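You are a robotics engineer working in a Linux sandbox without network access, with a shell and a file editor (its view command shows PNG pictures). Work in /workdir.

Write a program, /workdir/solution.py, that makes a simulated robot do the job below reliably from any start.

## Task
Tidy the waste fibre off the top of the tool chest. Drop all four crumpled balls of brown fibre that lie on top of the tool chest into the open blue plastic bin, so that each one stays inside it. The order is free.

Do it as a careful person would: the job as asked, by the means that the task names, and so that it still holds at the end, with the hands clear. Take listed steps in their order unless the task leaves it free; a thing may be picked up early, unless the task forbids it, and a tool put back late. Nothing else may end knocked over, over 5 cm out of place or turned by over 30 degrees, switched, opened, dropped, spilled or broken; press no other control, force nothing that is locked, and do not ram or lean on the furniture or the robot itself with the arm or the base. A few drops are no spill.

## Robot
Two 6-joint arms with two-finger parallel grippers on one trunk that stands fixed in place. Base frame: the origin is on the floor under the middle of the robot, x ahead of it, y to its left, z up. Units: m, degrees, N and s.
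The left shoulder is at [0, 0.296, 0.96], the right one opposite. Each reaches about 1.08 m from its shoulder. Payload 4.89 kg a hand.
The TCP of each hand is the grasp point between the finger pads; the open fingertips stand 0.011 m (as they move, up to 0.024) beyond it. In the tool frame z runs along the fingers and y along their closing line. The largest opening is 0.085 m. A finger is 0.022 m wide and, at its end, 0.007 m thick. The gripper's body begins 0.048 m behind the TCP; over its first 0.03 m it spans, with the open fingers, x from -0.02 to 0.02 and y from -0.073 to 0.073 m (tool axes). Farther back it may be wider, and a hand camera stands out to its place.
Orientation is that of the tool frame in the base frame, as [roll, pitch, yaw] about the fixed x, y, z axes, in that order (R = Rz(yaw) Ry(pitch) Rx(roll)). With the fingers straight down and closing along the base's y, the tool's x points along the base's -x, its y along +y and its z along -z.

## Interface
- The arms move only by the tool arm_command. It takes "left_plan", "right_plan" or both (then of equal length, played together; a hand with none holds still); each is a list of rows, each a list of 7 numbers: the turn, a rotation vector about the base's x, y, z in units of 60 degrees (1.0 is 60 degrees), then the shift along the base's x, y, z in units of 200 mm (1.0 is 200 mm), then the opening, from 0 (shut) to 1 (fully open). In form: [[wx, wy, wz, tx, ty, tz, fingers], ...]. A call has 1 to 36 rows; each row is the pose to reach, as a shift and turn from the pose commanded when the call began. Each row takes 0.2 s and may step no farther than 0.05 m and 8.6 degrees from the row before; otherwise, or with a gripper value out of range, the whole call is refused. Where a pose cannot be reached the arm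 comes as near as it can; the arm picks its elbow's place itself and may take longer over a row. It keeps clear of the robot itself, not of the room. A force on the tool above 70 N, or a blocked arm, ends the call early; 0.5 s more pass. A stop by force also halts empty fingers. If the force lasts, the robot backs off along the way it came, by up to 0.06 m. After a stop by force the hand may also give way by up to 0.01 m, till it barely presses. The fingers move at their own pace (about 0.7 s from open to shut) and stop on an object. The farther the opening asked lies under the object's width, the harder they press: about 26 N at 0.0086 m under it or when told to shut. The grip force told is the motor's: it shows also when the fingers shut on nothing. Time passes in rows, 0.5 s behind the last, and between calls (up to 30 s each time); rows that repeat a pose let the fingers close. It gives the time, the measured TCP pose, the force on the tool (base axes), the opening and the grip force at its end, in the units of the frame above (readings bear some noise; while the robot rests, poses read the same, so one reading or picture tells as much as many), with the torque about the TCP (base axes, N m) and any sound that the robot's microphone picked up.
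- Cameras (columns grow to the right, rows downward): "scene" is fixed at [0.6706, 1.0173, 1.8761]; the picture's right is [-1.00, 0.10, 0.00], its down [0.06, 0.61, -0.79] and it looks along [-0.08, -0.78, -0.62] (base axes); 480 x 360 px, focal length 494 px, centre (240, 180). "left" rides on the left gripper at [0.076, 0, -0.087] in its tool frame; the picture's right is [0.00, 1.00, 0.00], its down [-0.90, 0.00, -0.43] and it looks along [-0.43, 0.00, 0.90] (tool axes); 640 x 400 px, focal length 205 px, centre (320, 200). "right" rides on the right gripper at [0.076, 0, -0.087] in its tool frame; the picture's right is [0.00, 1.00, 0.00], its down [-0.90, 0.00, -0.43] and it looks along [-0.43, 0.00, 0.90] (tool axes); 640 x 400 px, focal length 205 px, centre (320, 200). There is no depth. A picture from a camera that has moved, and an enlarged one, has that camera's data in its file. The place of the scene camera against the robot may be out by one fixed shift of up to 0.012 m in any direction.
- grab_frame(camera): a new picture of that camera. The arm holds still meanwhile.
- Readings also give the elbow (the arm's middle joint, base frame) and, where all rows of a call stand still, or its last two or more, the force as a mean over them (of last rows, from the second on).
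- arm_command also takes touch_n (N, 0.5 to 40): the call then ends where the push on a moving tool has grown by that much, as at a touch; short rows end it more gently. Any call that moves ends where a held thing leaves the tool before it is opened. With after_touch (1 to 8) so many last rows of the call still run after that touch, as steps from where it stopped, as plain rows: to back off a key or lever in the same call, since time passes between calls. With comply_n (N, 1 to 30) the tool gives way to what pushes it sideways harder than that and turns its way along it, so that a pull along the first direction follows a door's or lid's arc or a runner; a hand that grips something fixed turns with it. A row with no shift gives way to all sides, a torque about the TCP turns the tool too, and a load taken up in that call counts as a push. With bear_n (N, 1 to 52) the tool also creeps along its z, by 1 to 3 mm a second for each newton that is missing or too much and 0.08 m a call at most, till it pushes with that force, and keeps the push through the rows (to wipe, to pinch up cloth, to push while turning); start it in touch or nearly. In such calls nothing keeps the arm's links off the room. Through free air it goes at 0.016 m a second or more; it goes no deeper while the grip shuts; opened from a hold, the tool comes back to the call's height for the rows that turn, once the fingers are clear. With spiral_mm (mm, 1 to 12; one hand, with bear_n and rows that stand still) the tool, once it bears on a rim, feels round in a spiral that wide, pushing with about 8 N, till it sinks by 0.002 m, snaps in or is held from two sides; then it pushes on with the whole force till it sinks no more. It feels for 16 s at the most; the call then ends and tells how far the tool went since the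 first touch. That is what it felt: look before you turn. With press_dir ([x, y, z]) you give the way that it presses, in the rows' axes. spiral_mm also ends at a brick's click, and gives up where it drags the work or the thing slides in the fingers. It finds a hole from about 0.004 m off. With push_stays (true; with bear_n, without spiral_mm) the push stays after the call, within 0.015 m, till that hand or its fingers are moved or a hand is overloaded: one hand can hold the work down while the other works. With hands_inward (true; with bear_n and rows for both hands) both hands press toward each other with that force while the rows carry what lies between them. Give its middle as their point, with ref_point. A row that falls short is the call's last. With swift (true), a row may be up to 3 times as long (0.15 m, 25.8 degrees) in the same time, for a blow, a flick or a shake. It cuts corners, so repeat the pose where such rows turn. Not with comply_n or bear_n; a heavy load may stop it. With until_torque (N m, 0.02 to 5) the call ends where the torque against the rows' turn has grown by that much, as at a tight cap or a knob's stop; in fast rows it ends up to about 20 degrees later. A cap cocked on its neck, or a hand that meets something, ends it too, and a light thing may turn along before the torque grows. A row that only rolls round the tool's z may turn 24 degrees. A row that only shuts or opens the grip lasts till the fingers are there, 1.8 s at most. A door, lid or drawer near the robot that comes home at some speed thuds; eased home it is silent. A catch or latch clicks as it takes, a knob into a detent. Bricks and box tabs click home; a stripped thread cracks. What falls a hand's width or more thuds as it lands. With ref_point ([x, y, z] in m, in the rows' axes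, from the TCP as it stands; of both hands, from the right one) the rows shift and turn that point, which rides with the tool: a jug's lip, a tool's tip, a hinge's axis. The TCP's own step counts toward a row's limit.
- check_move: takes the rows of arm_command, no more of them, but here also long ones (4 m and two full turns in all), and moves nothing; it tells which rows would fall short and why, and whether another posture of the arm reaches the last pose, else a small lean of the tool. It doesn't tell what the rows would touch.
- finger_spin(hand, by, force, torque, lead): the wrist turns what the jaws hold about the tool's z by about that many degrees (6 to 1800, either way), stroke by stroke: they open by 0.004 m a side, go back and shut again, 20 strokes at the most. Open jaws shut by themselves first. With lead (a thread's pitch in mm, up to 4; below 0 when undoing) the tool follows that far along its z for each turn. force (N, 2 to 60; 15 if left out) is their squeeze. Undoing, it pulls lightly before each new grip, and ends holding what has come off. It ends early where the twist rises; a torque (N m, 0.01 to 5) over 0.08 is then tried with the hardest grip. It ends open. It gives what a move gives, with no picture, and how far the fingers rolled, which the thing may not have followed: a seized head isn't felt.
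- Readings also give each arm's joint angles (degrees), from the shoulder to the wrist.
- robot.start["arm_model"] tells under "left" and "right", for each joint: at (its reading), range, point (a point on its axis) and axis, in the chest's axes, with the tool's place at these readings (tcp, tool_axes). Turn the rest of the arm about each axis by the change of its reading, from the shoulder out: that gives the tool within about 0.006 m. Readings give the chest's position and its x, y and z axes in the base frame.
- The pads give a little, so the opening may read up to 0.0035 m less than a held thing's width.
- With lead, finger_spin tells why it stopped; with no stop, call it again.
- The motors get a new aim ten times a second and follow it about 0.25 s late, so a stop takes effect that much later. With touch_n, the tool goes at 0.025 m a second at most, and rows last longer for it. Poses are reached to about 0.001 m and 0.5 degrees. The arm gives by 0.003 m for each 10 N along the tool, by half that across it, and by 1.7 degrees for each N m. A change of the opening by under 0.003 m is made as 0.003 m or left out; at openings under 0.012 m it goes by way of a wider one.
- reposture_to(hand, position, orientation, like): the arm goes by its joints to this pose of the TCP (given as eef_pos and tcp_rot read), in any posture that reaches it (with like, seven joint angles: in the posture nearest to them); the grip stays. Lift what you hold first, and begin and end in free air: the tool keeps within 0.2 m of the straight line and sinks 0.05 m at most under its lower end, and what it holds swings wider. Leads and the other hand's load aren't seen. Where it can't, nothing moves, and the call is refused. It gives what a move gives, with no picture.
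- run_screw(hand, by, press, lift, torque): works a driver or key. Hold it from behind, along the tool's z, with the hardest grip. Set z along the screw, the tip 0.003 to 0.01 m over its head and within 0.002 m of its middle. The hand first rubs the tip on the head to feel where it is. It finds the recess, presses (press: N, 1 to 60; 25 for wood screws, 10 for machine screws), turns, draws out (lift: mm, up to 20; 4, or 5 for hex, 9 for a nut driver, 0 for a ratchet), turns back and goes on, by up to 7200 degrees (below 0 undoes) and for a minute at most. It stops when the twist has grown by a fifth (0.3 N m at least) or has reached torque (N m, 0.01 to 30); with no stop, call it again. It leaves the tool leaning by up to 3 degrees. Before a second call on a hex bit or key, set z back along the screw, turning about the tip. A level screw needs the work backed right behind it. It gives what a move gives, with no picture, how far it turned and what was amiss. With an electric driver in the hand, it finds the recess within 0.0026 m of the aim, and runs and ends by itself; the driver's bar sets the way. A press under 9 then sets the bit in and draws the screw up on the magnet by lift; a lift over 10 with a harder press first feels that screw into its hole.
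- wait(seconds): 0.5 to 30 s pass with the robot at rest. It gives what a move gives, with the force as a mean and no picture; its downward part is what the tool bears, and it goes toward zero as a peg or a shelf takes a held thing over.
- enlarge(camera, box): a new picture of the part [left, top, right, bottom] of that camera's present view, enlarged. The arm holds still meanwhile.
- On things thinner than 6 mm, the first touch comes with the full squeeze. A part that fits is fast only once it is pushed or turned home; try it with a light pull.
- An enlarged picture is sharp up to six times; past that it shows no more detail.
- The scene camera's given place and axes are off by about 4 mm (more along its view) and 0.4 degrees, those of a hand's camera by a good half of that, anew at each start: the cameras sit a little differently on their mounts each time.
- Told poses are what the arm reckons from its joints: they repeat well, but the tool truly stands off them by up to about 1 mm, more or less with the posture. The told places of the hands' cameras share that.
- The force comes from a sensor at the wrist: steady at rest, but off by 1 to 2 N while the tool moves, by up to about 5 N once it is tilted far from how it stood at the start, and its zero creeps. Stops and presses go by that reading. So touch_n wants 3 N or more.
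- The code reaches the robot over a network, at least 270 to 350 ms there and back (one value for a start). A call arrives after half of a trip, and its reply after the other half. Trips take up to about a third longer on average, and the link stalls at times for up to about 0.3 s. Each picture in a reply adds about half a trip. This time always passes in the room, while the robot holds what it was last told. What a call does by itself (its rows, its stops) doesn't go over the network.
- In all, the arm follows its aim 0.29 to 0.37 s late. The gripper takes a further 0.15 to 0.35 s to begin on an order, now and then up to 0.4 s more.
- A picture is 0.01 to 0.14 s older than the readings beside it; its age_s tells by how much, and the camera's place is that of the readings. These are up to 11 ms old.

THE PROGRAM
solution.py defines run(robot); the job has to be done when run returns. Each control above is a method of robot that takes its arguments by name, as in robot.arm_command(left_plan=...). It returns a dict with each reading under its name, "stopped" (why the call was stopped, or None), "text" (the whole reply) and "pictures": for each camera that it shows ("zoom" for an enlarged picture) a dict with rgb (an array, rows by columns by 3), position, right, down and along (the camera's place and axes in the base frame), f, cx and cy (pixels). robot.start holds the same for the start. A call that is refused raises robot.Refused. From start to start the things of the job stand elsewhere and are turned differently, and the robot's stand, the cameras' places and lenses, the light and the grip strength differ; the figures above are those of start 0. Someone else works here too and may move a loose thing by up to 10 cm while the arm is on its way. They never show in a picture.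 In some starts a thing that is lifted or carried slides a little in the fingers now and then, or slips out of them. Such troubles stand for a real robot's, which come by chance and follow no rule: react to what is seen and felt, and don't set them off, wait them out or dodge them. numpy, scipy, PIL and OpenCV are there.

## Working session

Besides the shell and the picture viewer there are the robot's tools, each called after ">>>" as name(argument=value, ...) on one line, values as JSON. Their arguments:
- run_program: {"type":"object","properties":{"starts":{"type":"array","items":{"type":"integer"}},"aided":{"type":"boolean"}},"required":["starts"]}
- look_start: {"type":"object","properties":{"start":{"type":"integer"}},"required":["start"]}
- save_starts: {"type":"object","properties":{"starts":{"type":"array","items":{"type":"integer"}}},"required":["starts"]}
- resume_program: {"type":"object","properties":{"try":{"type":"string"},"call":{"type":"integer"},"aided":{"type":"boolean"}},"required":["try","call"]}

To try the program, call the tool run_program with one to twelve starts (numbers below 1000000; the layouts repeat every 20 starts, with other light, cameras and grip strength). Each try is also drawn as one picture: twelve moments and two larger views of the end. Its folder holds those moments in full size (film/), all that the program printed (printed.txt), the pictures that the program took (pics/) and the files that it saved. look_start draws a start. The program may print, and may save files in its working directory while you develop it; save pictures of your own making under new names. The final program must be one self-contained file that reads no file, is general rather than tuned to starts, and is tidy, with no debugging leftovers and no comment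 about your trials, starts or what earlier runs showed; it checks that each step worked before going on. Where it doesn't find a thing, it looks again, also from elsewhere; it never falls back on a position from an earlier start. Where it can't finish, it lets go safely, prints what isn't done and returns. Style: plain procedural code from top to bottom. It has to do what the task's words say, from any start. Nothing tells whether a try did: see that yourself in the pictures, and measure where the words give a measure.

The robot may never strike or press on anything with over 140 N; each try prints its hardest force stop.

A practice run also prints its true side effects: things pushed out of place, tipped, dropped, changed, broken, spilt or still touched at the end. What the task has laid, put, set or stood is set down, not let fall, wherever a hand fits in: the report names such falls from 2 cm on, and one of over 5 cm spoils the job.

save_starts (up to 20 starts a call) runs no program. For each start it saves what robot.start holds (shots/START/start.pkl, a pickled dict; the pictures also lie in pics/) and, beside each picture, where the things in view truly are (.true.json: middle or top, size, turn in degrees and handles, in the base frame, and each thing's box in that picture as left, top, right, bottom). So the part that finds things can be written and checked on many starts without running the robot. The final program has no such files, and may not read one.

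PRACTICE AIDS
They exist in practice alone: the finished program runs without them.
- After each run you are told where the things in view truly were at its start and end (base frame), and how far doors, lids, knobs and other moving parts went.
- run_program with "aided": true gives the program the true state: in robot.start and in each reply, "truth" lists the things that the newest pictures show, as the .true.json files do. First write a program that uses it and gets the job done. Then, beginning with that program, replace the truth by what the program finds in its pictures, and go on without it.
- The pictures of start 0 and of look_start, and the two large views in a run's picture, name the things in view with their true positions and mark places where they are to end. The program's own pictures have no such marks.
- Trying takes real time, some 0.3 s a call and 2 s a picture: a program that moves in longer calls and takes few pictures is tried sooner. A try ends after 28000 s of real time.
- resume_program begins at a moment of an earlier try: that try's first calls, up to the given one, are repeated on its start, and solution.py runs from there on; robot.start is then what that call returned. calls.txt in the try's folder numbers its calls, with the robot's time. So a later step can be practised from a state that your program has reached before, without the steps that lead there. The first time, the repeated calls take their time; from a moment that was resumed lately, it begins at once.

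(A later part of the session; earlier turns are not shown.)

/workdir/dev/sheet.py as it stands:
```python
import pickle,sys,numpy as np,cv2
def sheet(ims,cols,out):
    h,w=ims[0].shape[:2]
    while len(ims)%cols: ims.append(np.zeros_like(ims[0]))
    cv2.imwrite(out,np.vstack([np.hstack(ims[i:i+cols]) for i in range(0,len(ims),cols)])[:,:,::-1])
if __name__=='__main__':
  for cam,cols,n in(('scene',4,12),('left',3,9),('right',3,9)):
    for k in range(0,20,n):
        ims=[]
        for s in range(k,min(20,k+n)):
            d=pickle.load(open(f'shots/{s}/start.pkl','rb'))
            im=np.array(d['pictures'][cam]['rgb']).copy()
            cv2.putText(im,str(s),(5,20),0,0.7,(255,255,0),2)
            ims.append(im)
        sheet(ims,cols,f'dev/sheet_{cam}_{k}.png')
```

View /workdir/dev/sheet_scene_0.png

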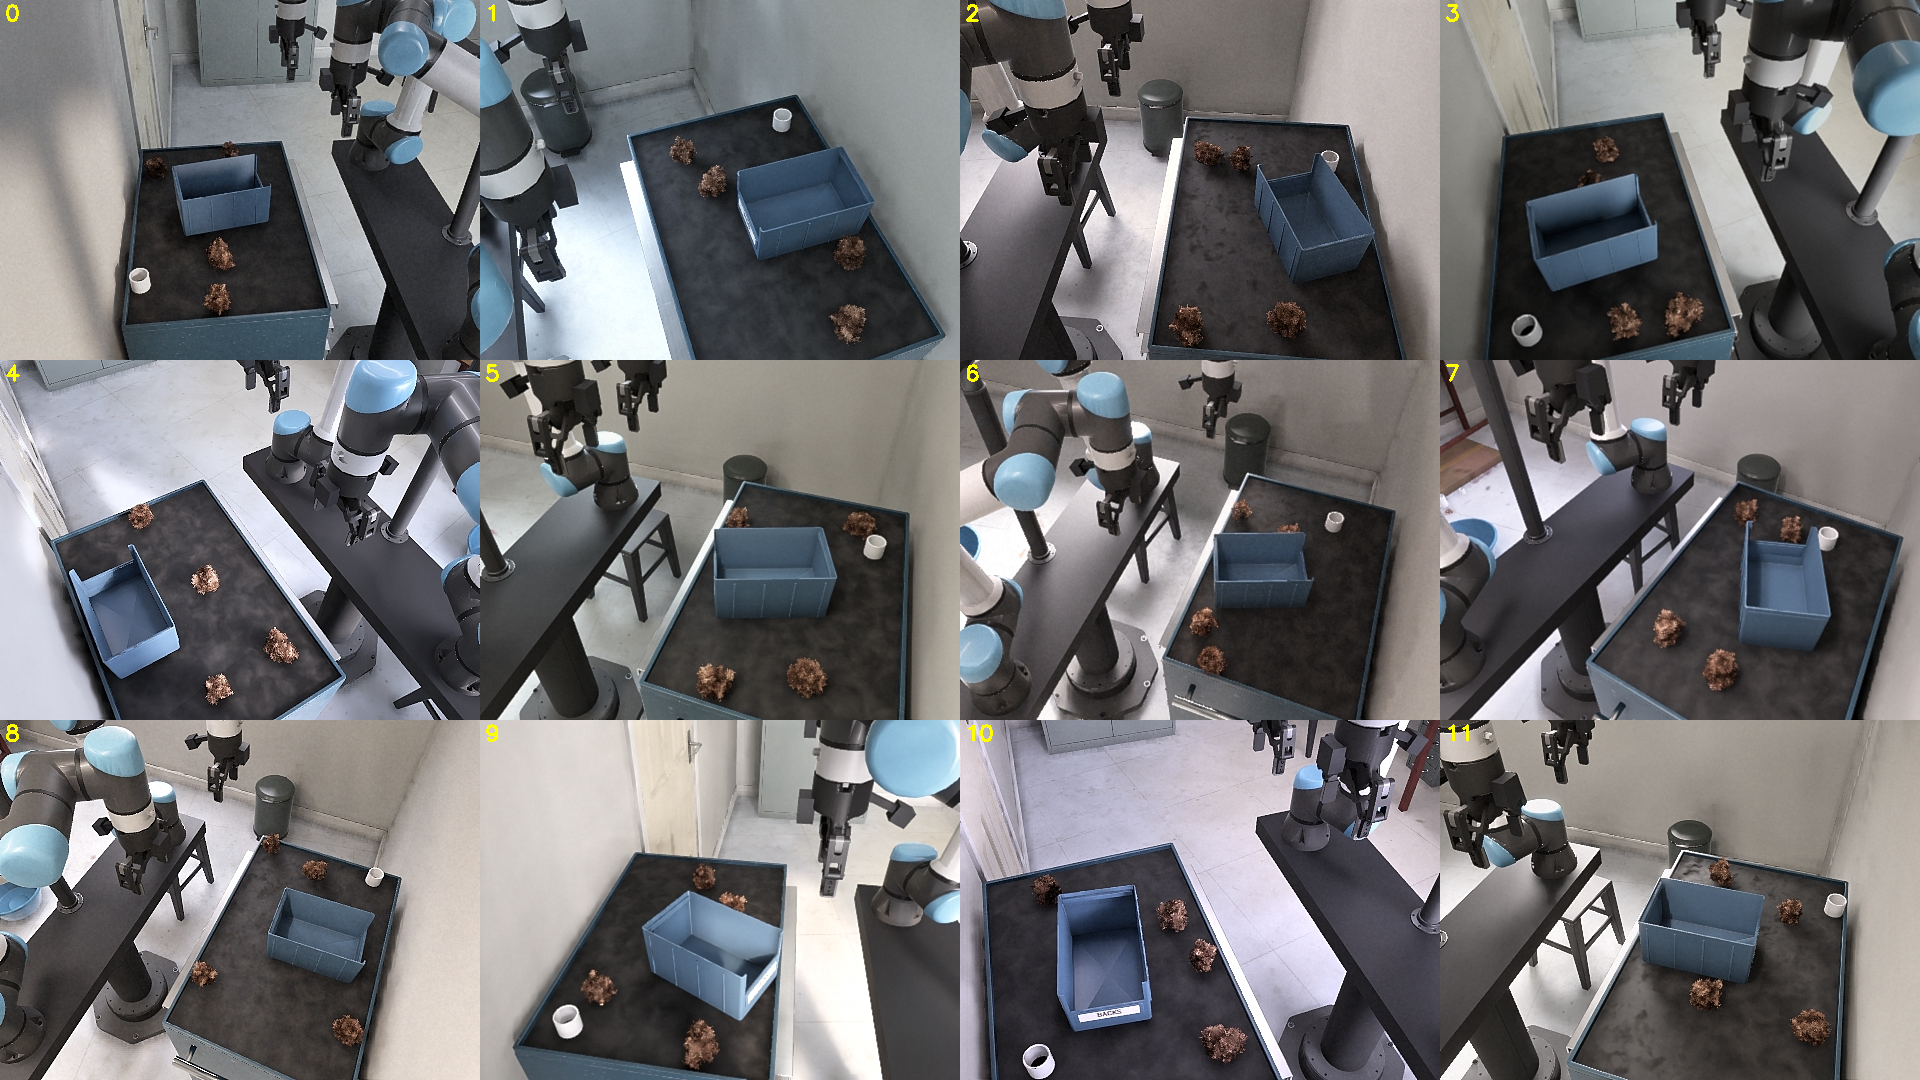

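View /workdir/dev/sheet_scene_12.png

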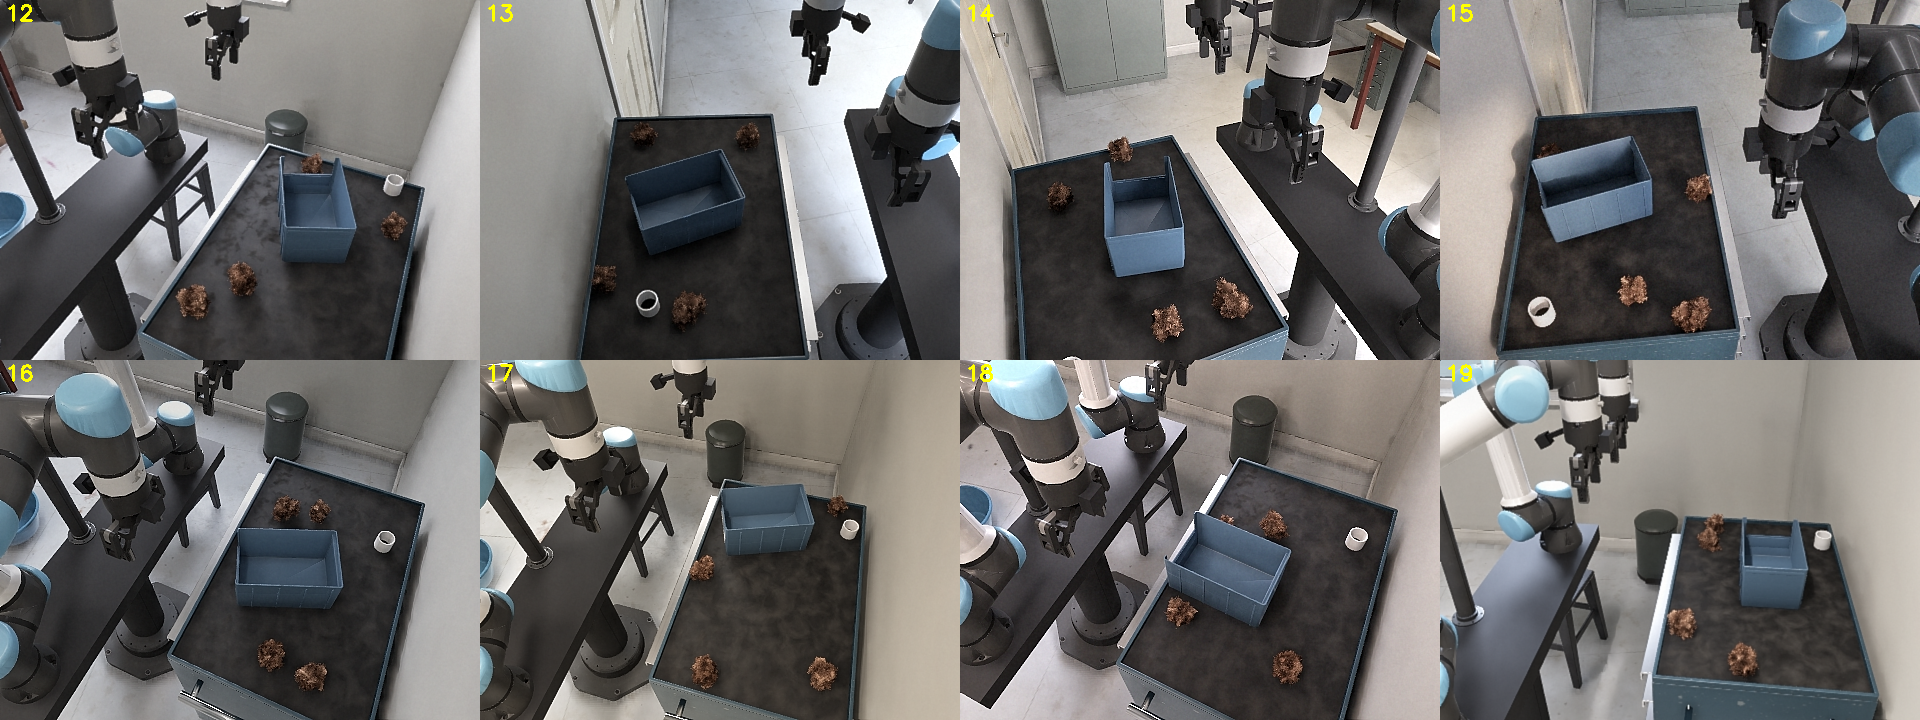

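View /workdir/dev/sheet_left_0.png

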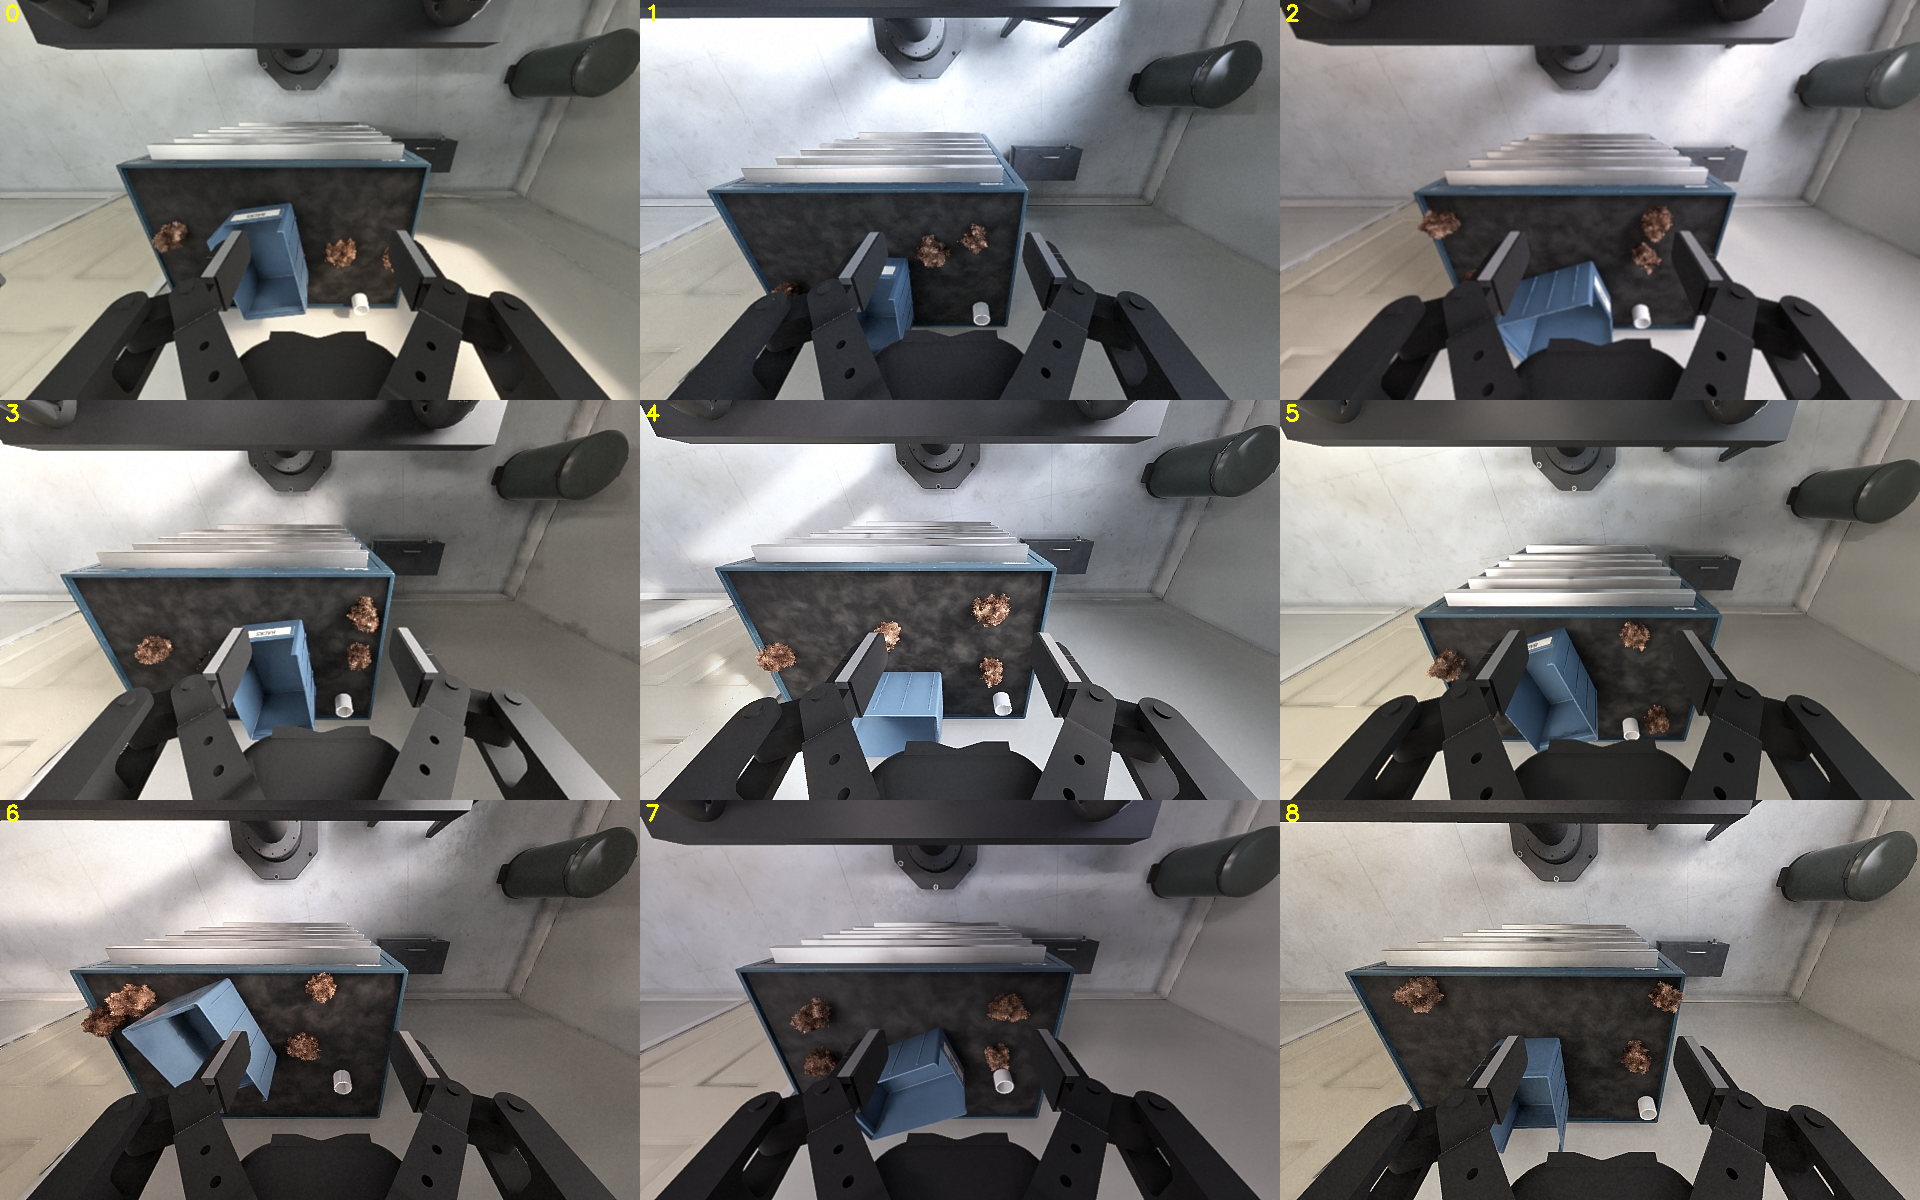

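```bash
cd /workdir; cat > dev/truth.py <<'E'
import json,pickle,glob,numpy as np
def truth(s):
    th={}
    for c in('scene','left','right'):
        for t in json.load(open(f'shots/{s}/pics/000_{c}.true.json'))['things']:
            th.setdefault((t['name'],tuple(t['centre'])),dict(t,cams=[]))
            if 'box' in t: th[(t['name'],tuple(t['centre']))]['cams'].append(c[0])
    return list(th.values())
if __name__=='__main__':
  for s in range(20):
    d=pickle.load(open(f'shots/{s}/start.pkl','rb'))
    print(s,'L',d['left_eef_pos'],d['left_tcp_rot'],'R',d['right_eef_pos'],d['right_tcp_rot'],'chest',d['chest position'],'cam',d['pictures']['scene']['position'],d['pictures']['scene']['f'],d['pictures']['left']['f'])
    for t in sorted(truth(s),key=lambda t:t['name']): print('    ',t['name'],t['centre'],t['size'],t['yaw'],t['tilt'],t['foot_top_z'],''.join(t['cams']))
E
python3 dev/truth.py
```

```text
0 L [0.3681, 0.1219, 1.3089] [180.0, 0.0, -179.9] R [0.4261, -0.2081, 1.2761] [180.0, 0.1, -180.0] chest [-0.0001, -0.0, 0.9598] cam [0.6706 1.0173 1.8761] 494.5 204.6
     matted fibre clump [0.588, -0.246, 0.987] [0.044, 0.043, 0.055] -18.0 0 [0.96, 1.015] slr
     matted fibre clump [0.814, -0.19, 0.985] [0.054, 0.054, 0.049] -106.0 0 [0.96, 1.009] sr
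     matted fibre clump [0.649, 0.175, 0.982] [0.064, 0.051, 0.047] 104.0 6 [0.955, 1.008] slr
     matted fibre clump [0.659, 0.313, 0.985] [0.04, 0.053, 0.053] 178.0 5 [0.956, 1.014] slr
     parts bin [0.63, -0.002, 1.022] [0.15, 0.235, 0.125] -82.0 0 [0.96, 1.085] slr
1 L [0.4249, 0.2119, 1.2759] [-180.0, -0.2, 179.8] R [0.3715, -0.1116, 1.3151] [-179.9, 0.1, -179.9] chest [0.0001, -0.0, 0.9599] cam [ 0.4865 -0.4572  1.8419] 473.6 204.6
     matted fibre clump [0.807, -0.241, 0.987] [0.044, 0.043, 0.055] 97.0 0 [0.96, 1.015] slr
     matted fibre clump [0.873, -0.113, 0.985] [0.054, 0.054, 0.049] 0.0 0 [0.96, 1.009] sr
     matted fibre clump [0.669, 0.145, 0.982] [0.064, 0.051, 0.047] 38.0 6 [0.955, 1.008] sl
     matted fibre clump [0.625, 0.252, 0.985] [0.04, 0.053, 0.053] 78.0 5 [0.956, 1.014] slr
     parts bin [0.814, 0.006, 1.022] [0.15, 0.235, 0.125] -92.0 0 [0.96, 1.085] slr
2 L [0.3668, 0.1245, 1.276] [-180.0, -0.1, 180.0] R [0.3592, -0.147, 1.2758] [-180.0, 0.0, -180.0] chest [-0.0, 0.0, 0.96] cam [ 0.5752 -0.6043  1.7472] 438.5 204.6
     matted fibre clump [0.53, -0.224, 0.987] [0.044, 0.043, 0.055] 143.0 0 [0.96, 1.015] slr
     matted fibre clump [0.707, -0.194, 0.985] [0.054, 0.054, 0.049] -67.0 0 [0.96, 1.009] slr
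     matted fibre clump [0.53, 0.244, 0.982] [0.064, 0.051, 0.047] -17.0 6 [0.955, 1.008] slr
     matted fibre clump [0.62, 0.23, 0.985] [0.04, 0.053, 0.053] -21.0 5 [0.956, 1.014] slr
     parts bin [0.759, 0.019, 1.022] [0.15, 0.235, 0.125] -160.0 0 [0.96, 1.085] slr
3 L [0.3546, 0.1568, 1.276] [180.0, 0.0, 180.0] R [0.3658, -0.1303, 1.2764] [-180.0, 0.0, -180.0] chest [-0.0001, 0.0002, 0.96] cam [0.5856 0.5972 1.7282] 412.9 204.6
     matted fibre clump [0.641, -0.111, 0.987] [0.044, 0.043, 0.055] -90.0 0 [0.96, 1.015] slr
     matted fibre clump [0.596, -0.229, 0.985] [0.054, 0.054, 0.049] -124.0 0 [0.96, 1.009] slr
     matted fibre clump [0.502, 0.251, 0.982] [0.064, 0.051, 0.047] 19.0 6 [0.955, 1.008] slr
     matted fibre clump [0.612, 0.248, 0.985] [0.04, 0.053, 0.053] -147.0 5 [0.956, 1.014] slr
     parts bin [0.644, 0.058, 1.022] [0.15, 0.235, 0.125] -83.0 0 [0.96, 1.085] slr
4 L [0.3698, 0.1181, 1.2762] [180.0, 0.0, -179.9] R [0.3395, -0.1867, 1.3409] [-180.0, -0.2, -179.8] chest [-0.0, -0.0001, 0.96] cam [0.7511 0.4186 1.8392] 397.7 204.6
     matted fibre clump [0.564, -0.049, 0.987] [0.044, 0.043, 0.055] -144.0 0 [0.96, 1.015] slr
     matted fibre clump [0.634, -0.318, 0.985] [0.054, 0.054, 0.049] 173.0 0 [0.96, 1.009] slr
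     matted fibre clump [0.505, 0.182, 0.982] [0.064, 0.051, 0.047] 96.0 6 [0.955, 1.008] slr
     matted fibre clump [0.668, 0.195, 0.985] [0.04, 0.053, 0.053] -67.0 5 [0.956, 1.014] slr
     parts bin [0.765, -0.046, 1.022] [0.15, 0.235, 0.125] 0.0 0 [0.96, 1.085] slr
5 L [0.3624, 0.1387, 1.2761] [-180.0, 0.0, -180.0] R [0.3722, -0.11, 1.3303] [-179.9, 0.1, -179.6] chest [-0.0, -0.0001, 0.9601] cam [ 0.7885 -0.6183  1.7002] 437.2 204.6
     matted fibre clump [0.641, -0.23, 0.987] [0.044, 0.043, 0.055] -101.0 0 [0.96, 1.015] slr
     matted fibre clump [0.794, -0.16, 0.985] [0.054, 0.054, 0.049] -73.0 0 [0.96, 1.009] sr
     matted fibre clump [0.855, 0.307, 0.982] [0.064, 0.051, 0.047] 152.0 6 [0.955, 1.008] sl
     matted fibre clump [0.553, 0.217, 0.985] [0.04, 0.053, 0.053] 11.0 5 [0.956, 1.014] slr
     parts bin [0.678, 0.026, 1.022] [0.15, 0.235, 0.125] -70.0 0 [0.96, 1.085] slr
6 L [0.4137, 0.2314, 1.276] [180.0, 0.0, 180.0] R [0.3556, -0.156, 1.3158] [179.9, 0.0, -180.0] chest [-0.0, 0.0, 0.9601] cam [ 0.7282 -0.7191  2.0428] 494.5 204.6
     matted fibre clump [0.521, -0.155, 0.987] [0.044, 0.043, 0.055] -45.0 0 [0.96, 1.015] slr
     matted fibre clump [0.572, -0.233, 0.985] [0.054, 0.054, 0.049] -84.0 0 [0.96, 1.009] slr
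     matted fibre clump [0.642, 0.195, 0.982] [0.064, 0.051, 0.047] -106.0 6 [0.955, 1.008] slr
     matted fibre clump [0.492, 0.233, 0.985] [0.04, 0.053, 0.053] 167.0 5 [0.956, 1.014] slr
     parts bin [0.611, 0.017, 1.022] [0.15, 0.235, 0.125] 111.0 0 [0.96, 1.085] slr
7 L [0.3664, 0.1281, 1.276] [180.0, 0.0, -179.9] R [0.3483, -0.1697, 1.3489] [180.0, 0.0, -179.9] chest [0.0002, 0.0001, 0.9599] cam [ 0.7707 -0.5688  1.68  ] 406.6 204.6
     matted fibre clump [0.512, -0.185, 0.987] [0.044, 0.043, 0.055] -4.0 0 [0.96, 1.015] slr
     matted fibre clump [0.637, -0.21, 0.985] [0.054, 0.054, 0.049] 41.0 0 [0.96, 1.009] slr
     matted fibre clump [0.492, 0.231, 0.982] [0.064, 0.051, 0.047] -86.0 6 [0.955, 1.008] slr
     matted fibre clump [0.622, 0.22, 0.985] [0.04, 0.053, 0.053] 39.0 5 [0.956, 1.014] slr
     parts bin [0.663, 0.007, 1.022] [0.15, 0.235, 0.125] -157.0 0 [0.96, 1.085] slr
8 L [0.41, 0.2385, 1.2762] [-179.9, 0.1, -179.9] R [0.3812, -0.0733, 1.276] [180.0, 0.0, -180.0] chest [-0.0, -0.0002, 0.9599] cam [ 0.729  -0.4539  1.8749] 374.1 204.6
     matted fibre clump [0.499, -0.123, 0.987] [0.044, 0.043, 0.055] -122.0 0 [0.96, 1.015] slr
     matted fibre clump [0.872, -0.111, 0.985] [0.054, 0.054, 0.049] -65.0 0 [0.96, 1.009] sr
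     matted fibre clump [0.665, 0.321, 0.982] [0.064, 0.051, 0.047] 28.0 6 [0.955, 1.008] slr
     matted fibre clump [0.505, 0.372, 0.985] [0.04, 0.053, 0.053] 2.0 5 [0.956, 1.014] slr
     parts bin [0.738, 0.076, 1.022] [0.15, 0.235, 0.125] 92.0 0 [0.96, 1.085] slr
9 L [0.3643, 0.1337, 1.2755] [180.0, 0.1, 179.9] R [0.3581, -0.1493, 1.3072] [-180.0, 0.0, 180.0] chest [0.0, 0.0, 0.9599] cam [0.4321 0.6791 1.6164] 415.4 204.6
     matted fibre clump [0.542, -0.13, 0.987] [0.044, 0.043, 0.055] 74.0 0 [0.96, 1.015] slr
     matted fibre clump [0.631, -0.253, 0.985] [0.054, 0.054, 0.049] 68.0 0 [0.96, 1.009] slr
     matted fibre clump [0.54, 0.257, 0.982] [0.064, 0.051, 0.047] -88.0 6 [0.955, 1.008] slr
     matted fibre clump [0.763, 0.169, 0.985] [0.04, 0.053, 0.053] -82.0 5 [0.956, 1.014] sl
     parts bin [0.551, 0.072, 1.022] [0.15, 0.235, 0.125] -116.0 0 [0.96, 1.085] slr
10 L [0.3671, 0.124, 1.3397] [-179.9, 0.1, -180.0] R [0.3582, -0.149, 1.2761] [-180.0, 0.0, -180.0] chest [-0.0, -0.0, 0.9599] cam [0.7611 0.6276 1.7823] 494.5 204.6
     matted fibre clump [0.579, -0.07, 0.987] [0.044, 0.043, 0.055] -164.0 0 [0.96, 1.015] slr
     matted fibre clump [0.829, -0.227, 0.985] [0.054, 0.054, 0.049] -114.0 0 [0.96, 1.009] sr
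     matted fibre clump [0.585, 0.239, 0.982] [0.064, 0.051, 0.047] 153.0 6 [0.955, 1.008] slr
     matted fibre clump [0.559, 0.055, 0.985] [0.04, 0.053, 0.053] -7.0 5 [0.956, 1.014] slr
     parts bin [0.743, 0.021, 1.022] [0.15, 0.235, 0.125] 172.0 0 [0.96, 1.085] slr
11 L [0.3518, 0.1635, 1.3007] [-180.0, 0.0, 180.0] R [0.3713, -0.1129, 1.2998] [-180.0, 0.0, 180.0] chest [0.0001, -0.0001, 0.9598] cam [ 0.8151 -0.5623  1.6932] 433.5 204.6
     matted fibre clump [0.707, -0.063, 0.987] [0.044, 0.043, 0.055] -83.0 0 [0.96, 1.015] sr
     matted fibre clump [0.917, -0.072, 0.985] [0.054, 0.054, 0.049] 146.0 0 [0.96, 1.009] slr
     matted fibre clump [0.641, 0.331, 0.982] [0.064, 0.051, 0.047] -71.0 6 [0.955, 1.008] slr
     matted fibre clump [0.84, 0.229, 0.985] [0.04, 0.053, 0.053] -40.0 5 [0.956, 1.014] sl
     parts bin [0.662, 0.07, 1.022] [0.15, 0.235, 0.125] 92.0 0 [0.96, 1.085] slr
12 L [0.3949, 0.263, 1.2762] [180.0, 0.0, 180.0] R [0.3726, -0.108, 1.3083] [179.9, -0.2, 179.9] chest [0.0001, -0.0002, 0.96] cam [ 0.8166 -0.5381  1.7409] 414.7 204.6
     matted fibre clump [0.535, -0.164, 0.987] [0.044, 0.043, 0.055] 62.0 0 [0.96, 1.015] slr
     matted fibre clump [0.599, -0.078, 0.985] [0.054, 0.054, 0.049] 92.0 0 [0.96, 1.009] slr
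     matted fibre clump [0.617, 0.352, 0.982] [0.064, 0.051, 0.047] -78.0 6 [0.955, 1.008] slr
     matted fibre clump [0.866, 0.215, 0.985] [0.04, 0.053, 0.053] -164.0 5 [0.956, 1.014] sl
     parts bin [0.675, 0.153, 1.022] [0.15, 0.235, 0.125] -156.0 0 [0.96, 1.085] slr
13 L [0.3677, 0.1247, 1.3183] [-180.0, -0.1, -180.0] R [0.43, -0.1995, 1.2764] [179.9, 0.1, 180.0] chest [0.0001, 0.0001, 0.96] cam [0.6381 0.5133 1.8592] 430.6 204.6
     matted fibre clump [0.538, -0.269, 0.987] [0.044, 0.043, 0.055] -119.0 0 [0.96, 1.015] slr
     matted fibre clump [0.822, -0.285, 0.985] [0.054, 0.054, 0.049] -35.0 0 [0.96, 1.009] sr
     matted fibre clump [0.702, 0.199, 0.982] [0.064, 0.051, 0.047] 39.0 6 [0.955, 1.008] slr
     matted fibre clump [0.881, 0.135, 0.985] [0.04, 0.053, 0.053] 32.0 5 [0.956, 1.014] sl
     parts bin [0.705, -0.034, 1.022] [0.15, 0.235, 0.125] 109.0 0 [0.96, 1.085] slr
14 L [0.4065, 0.2443, 1.2764] [180.0, 0.1, -180.0] R [0.3679, -0.125, 1.2762] [-179.9, 0.0, 180.0] chest [-0.0, 0.0, 0.96] cam [0.7003 0.656  1.6531] 405.6 204.6
     matted fibre clump [0.572, -0.28, 0.987] [0.044, 0.043, 0.055] -155.0 0 [0.96, 1.015] slr
     matted fibre clump [0.754, -0.146, 0.985] [0.054, 0.054, 0.049] 24.0 0 [0.96, 1.009] slr
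     matted fibre clump [0.493, 0.271, 0.982] [0.064, 0.051, 0.047] 114.0 6 [0.955, 1.008] slr
     matted fibre clump [0.62, 0.275, 0.985] [0.04, 0.053, 0.053] -68.0 5 [0.956, 1.014] slr
     parts bin [0.59, 0.027, 1.022] [0.15, 0.235, 0.125] -11.0 0 [0.96, 1.085] slr
15 L [0.4213, 0.2182, 1.2761] [-180.0, 0.0, 180.0] R [0.3659, -0.1291, 1.276] [-180.0, 0.0, -179.9] chest [0.0, -0.0001, 0.9599] cam [0.604  0.6721 1.8299] 468.9 204.6
     matted fibre clump [0.499, -0.045, 0.987] [0.044, 0.043, 0.055] 96.0 0 [0.96, 1.015] slr
     matted fibre clump [0.849, -0.192, 0.985] [0.054, 0.054, 0.049] -26.0 0 [0.96, 1.009] sr
     matted fibre clump [0.549, 0.271, 0.982] [0.064, 0.051, 0.047] -161.0 6 [0.955, 1.008] slr
     matted fibre clump [0.663, 0.21, 0.985] [0.04, 0.053, 0.053] -62.0 5 [0.956, 1.014] slr
     parts bin [0.739, -0.036, 1.022] [0.15, 0.235, 0.125] 105.0 0 [0.96, 1.085] slr
16 L [0.3451, 0.1778, 1.3279] [-180.0, 0.0, -180.0] R [0.3549, -0.1582, 1.2754] [180.0, 0.0, 180.0] chest [-0.0001, -0.0, 0.9598] cam [ 0.6752 -0.439   1.8546] 393.3 204.6
     matted fibre clump [0.72, -0.186, 0.987] [0.044, 0.043, 0.055] -82.0 0 [0.96, 1.015] slr
     matted fibre clump [0.626, -0.168, 0.985] [0.054, 0.054, 0.049] -115.0 0 [0.96, 1.009] slr
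     matted fibre clump [0.512, 0.23, 0.982] [0.064, 0.051, 0.047] -138.0 6 [0.955, 1.008] slr
     matted fibre clump [0.603, 0.245, 0.985] [0.04, 0.053, 0.053] -166.0 5 [0.956, 1.014] slr
     parts bin [0.584, 0.018, 1.022] [0.15, 0.235, 0.125] -68.0 0 [0.96, 1.085] slr
17 L [0.4172, 0.2256, 1.2756] [180.0, 0.0, 180.0] R [0.3633, -0.1369, 1.3378] [179.8, 0.0, 180.0] chest [0.0, -0.0001, 0.96] cam [ 0.6947 -0.5401  1.8708] 385.1 204.6
     matted fibre clump [0.845, -0.208, 0.987] [0.044, 0.043, 0.055] -17.0 0 [0.96, 1.015] slr
     matted fibre clump [0.581, -0.274, 0.985] [0.054, 0.054, 0.049] 57.0 0 [0.96, 1.009] slr
     matted fibre clump [0.498, -0.005, 0.982] [0.064, 0.051, 0.047] 60.0 6 [0.955, 1.008] slr
     matted fibre clump [0.827, 0.32, 0.985] [0.04, 0.053, 0.053] 159.0 5 [0.956, 1.014] sl
     parts bin [0.628, 0.174, 1.022] [0.15, 0.235, 0.125] -70.0 0 [0.96, 1.085] slr
18 L [0.3809, 0.0776, 1.3147] [180.0, 0.0, 180.0] R [0.3935, -0.2648, 1.2757] [180.0, 0.0, 180.0] chest [0.0001, 0.0001, 0.9599] cam [ 0.7503 -0.5478  1.8307] 414.7 204.6
     matted fibre clump [0.53, -0.212, 0.987] [0.044, 0.043, 0.055] -118.0 0 [0.96, 1.015] slr
     matted fibre clump [0.789, -0.218, 0.985] [0.054, 0.054, 0.049] -128.0 0 [0.96, 1.009] sr
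     matted fibre clump [0.636, 0.108, 0.982] [0.064, 0.051, 0.047] -41.0 6 [0.955, 1.008] slr
     matted fibre clump [0.53, 0.043, 0.985] [0.04, 0.053, 0.053] 7.0 5 [0.956, 1.014] slr
     parts bin [0.589, -0.088, 1.022] [0.15, 0.235, 0.125] -92.0 0 [0.96, 1.085] slr
19 L [0.3637, 0.134, 1.2754] [180.0, -0.1, 179.9] R [0.3634, -0.1338, 1.3069] [179.8, -0.1, -179.9] chest [0.0001, -0.0001, 0.9601] cam [ 0.6584 -1.0235  1.7621] 494.5 204.6
     matted fibre clump [0.562, -0.164, 0.987] [0.044, 0.043, 0.055] 28.0 0 [0.96, 1.015] slr
     matted fibre clump [0.699, -0.259, 0.985] [0.054, 0.054, 0.049] -121.0 0 [0.96, 1.009] slr
     matted fibre clump [0.596, 0.207, 0.982] [0.064, 0.051, 0.047] -70.0 6 [0.955, 1.008] slr
     matted fibre clump [0.615, 0.292, 0.985] [0.04, 0.053, 0.053] -29.0 5 [0.956, 1.014] slr
     parts bin [0.765, 0.053, 1.022] [0.15, 0.235, 0.125] -179.0 0 [0.96, 1.085] slr
```

```bash
cd /workdir; cat > dev/motion.py <<'E'
import pickle
import numpy as np
from scipy.spatial.transform import Rotation as Rot

def pose(r, h):
    return np.array(r[h+'_eef_pos'], float), Rot.from_euler('xyz', r[h+'_tcp_rot'], degrees=True)

def down(yaw=0.0, pitch=0.0):
    return Rot.from_euler('z', yaw, degrees=True) * Rot.from_euler('y', pitch, degrees=True) * Rot.from_euler('xyz', [180, 0, 180], degrees=True)

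def move(robot, r, goals, step=0.04, **kw):
    """goals: hand -> (pos, rot, opening)"""
    n = 1
    d = {}
    for h, (p, R, g) in goals.items():
        p0, R0 = pose(r, h)
        dp = np.array(p) - p0; w = (R * R0.inv()).as_rotvec(degrees=True)
        d[h] = dp, w, g
        n = max(n, int(np.ceil(np.linalg.norm(dp) / step)), int(np.ceil(np.linalg.norm(w) / 7.5)))
    plans = {h + '_plan': [[*(w * k / n / 60), *(dp * k / n / 0.2), g] for k in list(range(1, n + 1)) + [n]] for h, (dp, w, g) in d.items()}
    plans = {k: [[float(x) for x in row] for row in v] for k, v in plans.items()}
    return robot.arm_command(**plans, **kw)
E
cat dev/motion.py > solution.py; cat >> solution.py <<'E'

def run(robot):
    log = []
    def keep(tag, r):
        log.append((tag, r)); print(tag, list(r.get('pictures', {})), r.get('stopped'))
        return r
    r = keep('start', robot.start)
    r = keep('survey', move(robot, r, {'left': ([0.62, 0.22, 1.40], down(), 1.0), 'right': ([0.62, -0.22, 1.40], down(), 1.0)}))
    print(r['text'])
    for c in ('left', 'right', 'scene'):
        g = keep('grab_' + c, robot.grab_frame(camera=c))
    print(g['text'])
    g = keep('zoom_left', robot.enlarge(camera='left', box=[160, 60, 420, 260]))
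    print(g['text'], {k: (v.shape if k == 'rgb' else v) for k, v in g['pictures']['zoom'].items()})
    print(robot.check_move(left_plan=[[0, 0, 3, 0, 0, 0, 1.0]]))
    r = keep('mid', move(robot, r, {'left': ([0.55, 0.25, 1.22], down(), 1.0), 'right': ([0.45, -0.3, 1.40], down(), 1.0)}))
    cam = robot.start['pictures']['scene']
    for yaw, g in ((0, 1.0), (45, 1.0), (90, 1.0), (90, 0.6), (90, 0.0), (0, 0.0), (-45, 1.0), (-90, 1.0)):
        r = keep(f'yaw{yaw}_{g}', move(robot, r, {'left': ([0.55, 0.25, 1.22], down(yaw), g)}))
        r = robot.wait(seconds=1)
        print(r['left_joint angles'], r['left_grip_width'])
        d = np.array([0.55, 0.25, 1.34]) - cam['position']
        u = cam['cx'] + cam['f'] * d @ cam['right'] / (d @ cam['along']); v = cam['cy'] + cam['f'] * d @ cam['down'] / (d @ cam['along'])
        keep(f'z_yaw{yaw}_{g}', robot.enlarge(camera='scene', box=[int(max(0, u - 100)), int(max(0, v - 75)), int(u + 100), int(max(0, v - 75) + 150)]))
        log.append((f'r_yaw{yaw}_{g}', r))
    pickle.dump(log, open('log.pkl', 'wb'))
E
```

```text
(no output)
```

>>> run_program(starts=[0], aided=true)

```text
start 0: the program ran to its end; ended at 44 s after 31 calls; force stops 0; side effects: none; picture: runs/002_start0/film.png
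truly, at the start (base frame, m): matted fibre clump middle [0.588, -0.246, 0.987], turned -18.0 degrees; parts bin middle [0.63, -0.002, 1.022], turned -82.0 degrees; matted fibre clump middle [0.814, -0.19, 0.985], turned -106.0 degrees; matted fibre clump middle [0.649, 0.175, 0.982], turned 104.0 degrees; matted fibre clump middle [0.659, 0.313, 0.985], turned 178.0 degrees
truly, at the end (base frame, m): matted fibre clump middle [0.588, -0.246, 0.987], turned -18.0 degrees; parts bin middle [0.63, -0.002, 1.022], turned -82.0 degrees; matted fibre clump middle [0.814, -0.19, 0.985], turned -106.0 degrees; matted fibre clump middle [0.649, 0.175, 0.982], turned 104.0 degrees; matted fibre clump middle [0.659, 0.313, 0.985], turned 178.0 degrees; pipe offcut middle [0.836, 0.24, 0.98], turned 90.0 degrees; top tool chest drawer middle [0.541, 0.02, 0.872], slid to 0.0 (shut 0.0, open 0.375)
truly, parts that move: top tool chest drawer slides from 0 (shut) to 375 (open) mm: 0 at the start, 0 to 0 on the way, 0 at the end
joints allow a turn about the tool's z of: [160.0, -180.0]
chest position: [-0.0001, -0.0, 0.9598]
chest axes: [[1.0, 0.0, 0.0], [0.0, 1.0, 0.0], [0.0, 0.0, 1.0]]
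grab_left ['left'] None
grab_right ['right'] None
grab_scene ['scene'] None
taken
zoom_left ['zoom'] None
2.00 times; it has an f, cx and cy of its own {'position': array([0.5235, 0.2119, 1.4783]), 'right': array([-1.1e-03,  1.0e+00, -8.0e-04]), 'down': array([0.9023, 0.0013, 0.4313]), 'along': array([ 4.313e-01, -2.000e-04, -9.023e-01]), 'f': 409.3, 'cx': 380.0, 'cy': 280.0, 'age_s': 0.03, 'rgb': (400, 640, 3)}
{'stopped': None, 'text': 'left hand would fall short: row 1 (row 1: joint 3, 6 at its end (1 is at the shoulder); short by 0.002 m and 12.0 degrees; another posture of the arm reaches the last pose)', 'left hand would fall short': 'row 1 (row 1: joint 3, 6 at its end (1 is at the shoulder); short by 0.002 m and 12.0 degrees; another posture of the arm reaches the last pose)', 'truth': [{'name': 'matted fibre clump', 'centre': [0.588, -0.246, 0.987], 'size': [0.044, 0.043, 0.055], 'yaw': -18.0, 'tilt': 0, 'foot_top_z': [0.96, 1.015]}, {'name': 'parts bin', 'centre': [0.63, -0.002, 1.022], 'size': [0.15, 0.235, 0.125], 'yaw': -82.0, 'tilt': 0, 'foot_top_z': [0.96, 1.085], 'handles': [[0.517, -0.019, 1.025]]}, {'name': 'matted fibre clump', 'centre': [0.814, -0.19, 0.985], 'size': [0.054, 0.054, 0.049], 'yaw': -106.0, 'tilt': 0, 'foot_top_z': [0.96, 1.009]}, {'name': 'matted fibre clump', 'centre': [0.649, 0.175, 0.982], 'size': [0.064, 0.051, 0.047], 'yaw': 104.0, 'tilt': 6, 'foot_top_z': [0.955, 1.008]}, {'name': 'matted fibre clump', 'centre': [0.659, 0.313, 0.985], 'size': [0.04, 0.053, 0.053], 'yaw': 178.0, 'tilt': 5, 'foot_top_z': [0.956, 1.014]}], 'pictures': {}}
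mid [] None
yaw0_1.0 [] None
[4.2, 2.2, 0.0, 76.4, 78.6, 89.9, 4.2] 0.0853
z_yaw0_1.0 ['zoom'] None
yaw45_1.0 [] None
[4.1, 2.2, 0.0, 76.4, 78.6, 90.0, 48.9] 0.0853
z_yaw45_1.0 ['zoom'] None
yaw90_1.0 [] None
[4.1, 2.3, 0.0, 76.3, 78.6, 90.0, 94.0] 0.0853
z_yaw90_1.0 ['zoom'] None
yaw90_0.6 [] None
[4.1, 2.3, 0.0, 76.3, 78.6, 90.0, 94.0] 0.0513
z_yaw90_0.6 ['zoom'] None
yaw90_0.0 [] None
[4.1, 2.3, 0.0, 76.5, 78.7, 90.0, 94.4] 0.0
z_yaw90_0.0 ['zoom'] None
yaw0_0.0 [] None
[4.1, 2.2, 0.0, 76.4, 78.7, 89.9, 4.2] 0.0
z_yaw0_0.0 ['zoom'] None
yaw-45_1.0 [] None
[4.3, 2.2, 0.0, 76.5, 78.8, 90.2, -40.5] 0.0853
z_yaw-45_1.0 ['zoom'] None
yaw-90_1.0 [] None
[4.1, 2.0, 0.0, 76.6, 78.9, 90.0, -85.9] 0.0853
z_yaw-90_1.0 ['zoom'] None
```

```bash
cd /workdir; ls runs/002_start0 runs/002_start0/pics runs/002_start0/film; head -60 runs/002_start0/printed.txt; cat runs/002_start0/calls.txt | head -20
cat > dev/v1.py <<'E'
import pickle,numpy as np,cv2,sys
sys.path.insert(0,'dev')
from sheet import sheet
log=pickle.load(open('runs/002_start0/log.pkl','rb'))
ims=[np.array(r['pictures']['zoom']['rgb']) for t,r in log if t.startswith('z_')]
print([i.shape for i in ims])
sheet(ims,4,'dev/a.png')
ims=[np.array(list(r['pictures'].values())[0]['rgb']) for t,r in log if t in('grab_left','grab_right','zoom_left')]
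sheet(ims,2,'dev/b.png')
E
python3 dev/v1.py
```

```text
runs/002_start0:
calls.txt
film
film.png
log.pkl
pics
printed.txt
solution.py

runs/002_start0/film:
00_0s.png
01_4s.png
02_4s.png
03_10s.png
04_15s.png
05_22s.png
06_22s.png
07_28s.png
08_34s.png
09_39s.png
10_39s.png
11_44s.png

runs/002_start0/pics:
000_left.json
000_left.png
000_right.json
000_right.png
000_scene.json
000_scene.png
002_left.json
002_left.png
003_right.json
003_right.png
004_scene.json
004_scene.png
005_zoom.json
005_zoom.png
011_zoom.json
011_zoom.png
014_zoom.json
014_zoom.png
018_zoom.json
018_zoom.png
022_zoom.json
022_zoom.png
026_zoom.json
026_zoom.png
030_zoom.json
030_zoom.png
033_zoom.json
033_zoom.png
037_zoom.json
037_zoom.png
start ['scene', 'right', 'left'] None
survey [] None
t: 2.6
left_eef_pos: [0.5998, 0.2126, 1.392]
left_tcp_rot: [-179.9, 0.1, -179.9]
left_force: [-0.4, 0.4, 0.4]
left_moment: [-0.04, -0.09, -0.03]
left_grip_width: 0.0853
left_gripper_force: 0.0
left_joint angles: [7.6, 33.8, 0.0, 1.2, 35.1, 89.9, 7.6]
left_elbow: [0.2941, 0.382, 1.313]
left hand out of reach, approached as far as the arm can: row 8 (row 8: joint 3 at its end (1 is at the shoulder); short by 0.023 m and 0.0 degrees)
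right_eef_pos: [0.6061, -0.2194, 1.3896]
right_tcp_rot: [180.0, 0.1, -180.0]
right_force: [-1.0, -0.3, 0.3]
right_moment: [0.03, -0.14, 0.0]
right_grip_width: 0.0853
right_gripper_force: 0.1
right_joint angles: [6.9, 34.2, 0.0, 1.2, 35.5, 90.0, 6.9]
right_elbow: [0.2961, -0.385, 1.3118]
right hand out of reach, approached as far as the arm can: row 8 (row 8: joint 3 at its end (1 is at the shoulder); short by 0.018 m and 0.0 degrees)
left joints allow a turn about the tool's z of: [180.0, -160.0]
right joints allow a turn about the tool's z of: [160.0, -180.0]
chest position: [-0.0001, -0.0, 0.9598]
chest axes: [[1.0, 0.0, 0.0], [0.0, 1.0, 0.0], [0.0, 0.0, 1.0]]
grab_left ['left'] None
grab_right ['right'] None
grab_scene ['scene'] None
taken
zoom_left ['zoom'] None
2.00 times; it has an f, cx and cy of its own {'position': array([0.5235, 0.2119, 1.4783]), 'right': array([-1.1e-03,  1.0e+00, -8.0e-04]), 'down': array([0.9023, 0.0013, 0.4313]), 'along': array([ 4.313e-01, -2.000e-04, -9.023e-01]), 'f': 409.3, 'cx': 380.0, 'cy': 280.0, 'age_s': 0.03, 'rgb': (400, 640, 3)}
{'stopped': None, 'text': 'left hand would fall short: row 1 (row 1: joint 3, 6 at its end (1 is at the shoulder); short by 0.002 m and 12.0 degrees; another posture of the arm reaches the last pose)', 'left hand would fall short': 'row 1 (row 1: joint 3, 6 at its end (1 is at the shoulder); short by 0.002 m and 12.0 degrees; another posture of the arm reaches the last pose)', 'truth': [{'name': 'matted fibre clump', 'centre': [0.588, -0.246, 0.987], 'size': [0.044, 0.043, 0.055], 'yaw': -18.0, 'tilt': 0, 'foot_top_z': [0.96, 1.015]}, {'name': 'parts bin', 'centre': [0.63, -0.002, 1.022], 'size': [0.15, 0.235, 0.125], 'yaw': -82.0, 'tilt': 0, 'foot_top_z': [0.96, 1.085], 'handles': [[0.517, -0.019, 1.025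]]}, {'name': 'matted fibre clump', 'centre': [0.814, -0.19, 0.985], 'size': [0.054, 0.054, 0.049], 'yaw': -106.0, 'tilt': 0, 'foot_top_z': [0.96, 1.009]}, {'name': 'matted fibre clump', 'centre': [0.649, 0.175, 0.982], 'size': [0.064, 0.051, 0.047], 'yaw': 104.0, 'tilt': 6, 'foot_top_z': [0.955, 1.008]}, {'name': 'matted fibre clump', 'centre': [0.659, 0.313, 0.985], 'size': [0.04, 0.053, 0.053], 'yaw': 178.0, 'tilt': 5, 'foot_top_z': [0.956, 1.014]}], 'pictures': {}}
mid [] None
yaw0_1.0 [] None
[4.2, 2.2, 0.0, 76.4, 78.6, 89.9, 4.2] 0.0853
z_yaw0_1.0 ['zoom'] None
yaw45_1.0 [] None
[4.1, 2.2, 0.0, 76.4, 78.6, 90.0, 48.9] 0.0853
z_yaw45_1.0 ['zoom'] None
yaw90_1.0 [] None
[4.1, 2.3, 0.0, 76.3, 78.6, 90.0, 94.0] 0.0853
z_yaw90_1.0 ['zoom'] None
yaw90_0.6 [] None
[4.1, 2.3, 0.0, 76.3, 78.6, 90.0, 94.0] 0.0513
z_yaw90_0.6 ['zoom'] None
yaw90_0.0 [] None
[4.1, 2.3, 0.0, 76.5, 78.7, 90.0, 94.4] 0.0
z_yaw90_0.0 ['zoom'] None
yaw0_0.0 [] None
[4.1, 2.2, 0.0, 76.4, 78.7, 89.9, 4.2] 0.0
z_yaw0_0.0 ['zoom'] None
yaw-45_1.0 [] None
[4.3, 2.2, 0.0, 76.5, 78.8, 90.2, -40.5] 0.0853
z_yaw-45_1.0 ['zoom'] None
yaw-90_1.0 [] None
[4.1, 2.0, 0.0, 76.6, 78.9, 90.0, -85.9] 0.0853
z_yaw-90_1.0 ['zoom'] None
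1 2.6 s arm_command
2 2.9 s grab_frame
3 3.4 s grab_frame
4 3.9 s grab_frame
5 4.3 s enlarge
6 4.8 s check_move
7 7.1 s arm_command
8 8.4 s arm_command
9 10.3 s wait
10 10.6 s enlarge
11 13.3 s arm_command
12 15.1 s wait
13 15.4 s enlarge
14 18.1 s arm_command
15 19.9 s wait
16 20.2 s enlarge
17 21.7 s arm_command
18 23.6 s wait
19 23.9 s enlarge
20 26.0 s arm_command
[(360, 480, 3), (360, 480, 3), (360, 480, 3), (360, 480, 3), (360, 480, 3), (360, 480, 3), (360, 480, 3), (360, 480, 3)]
```

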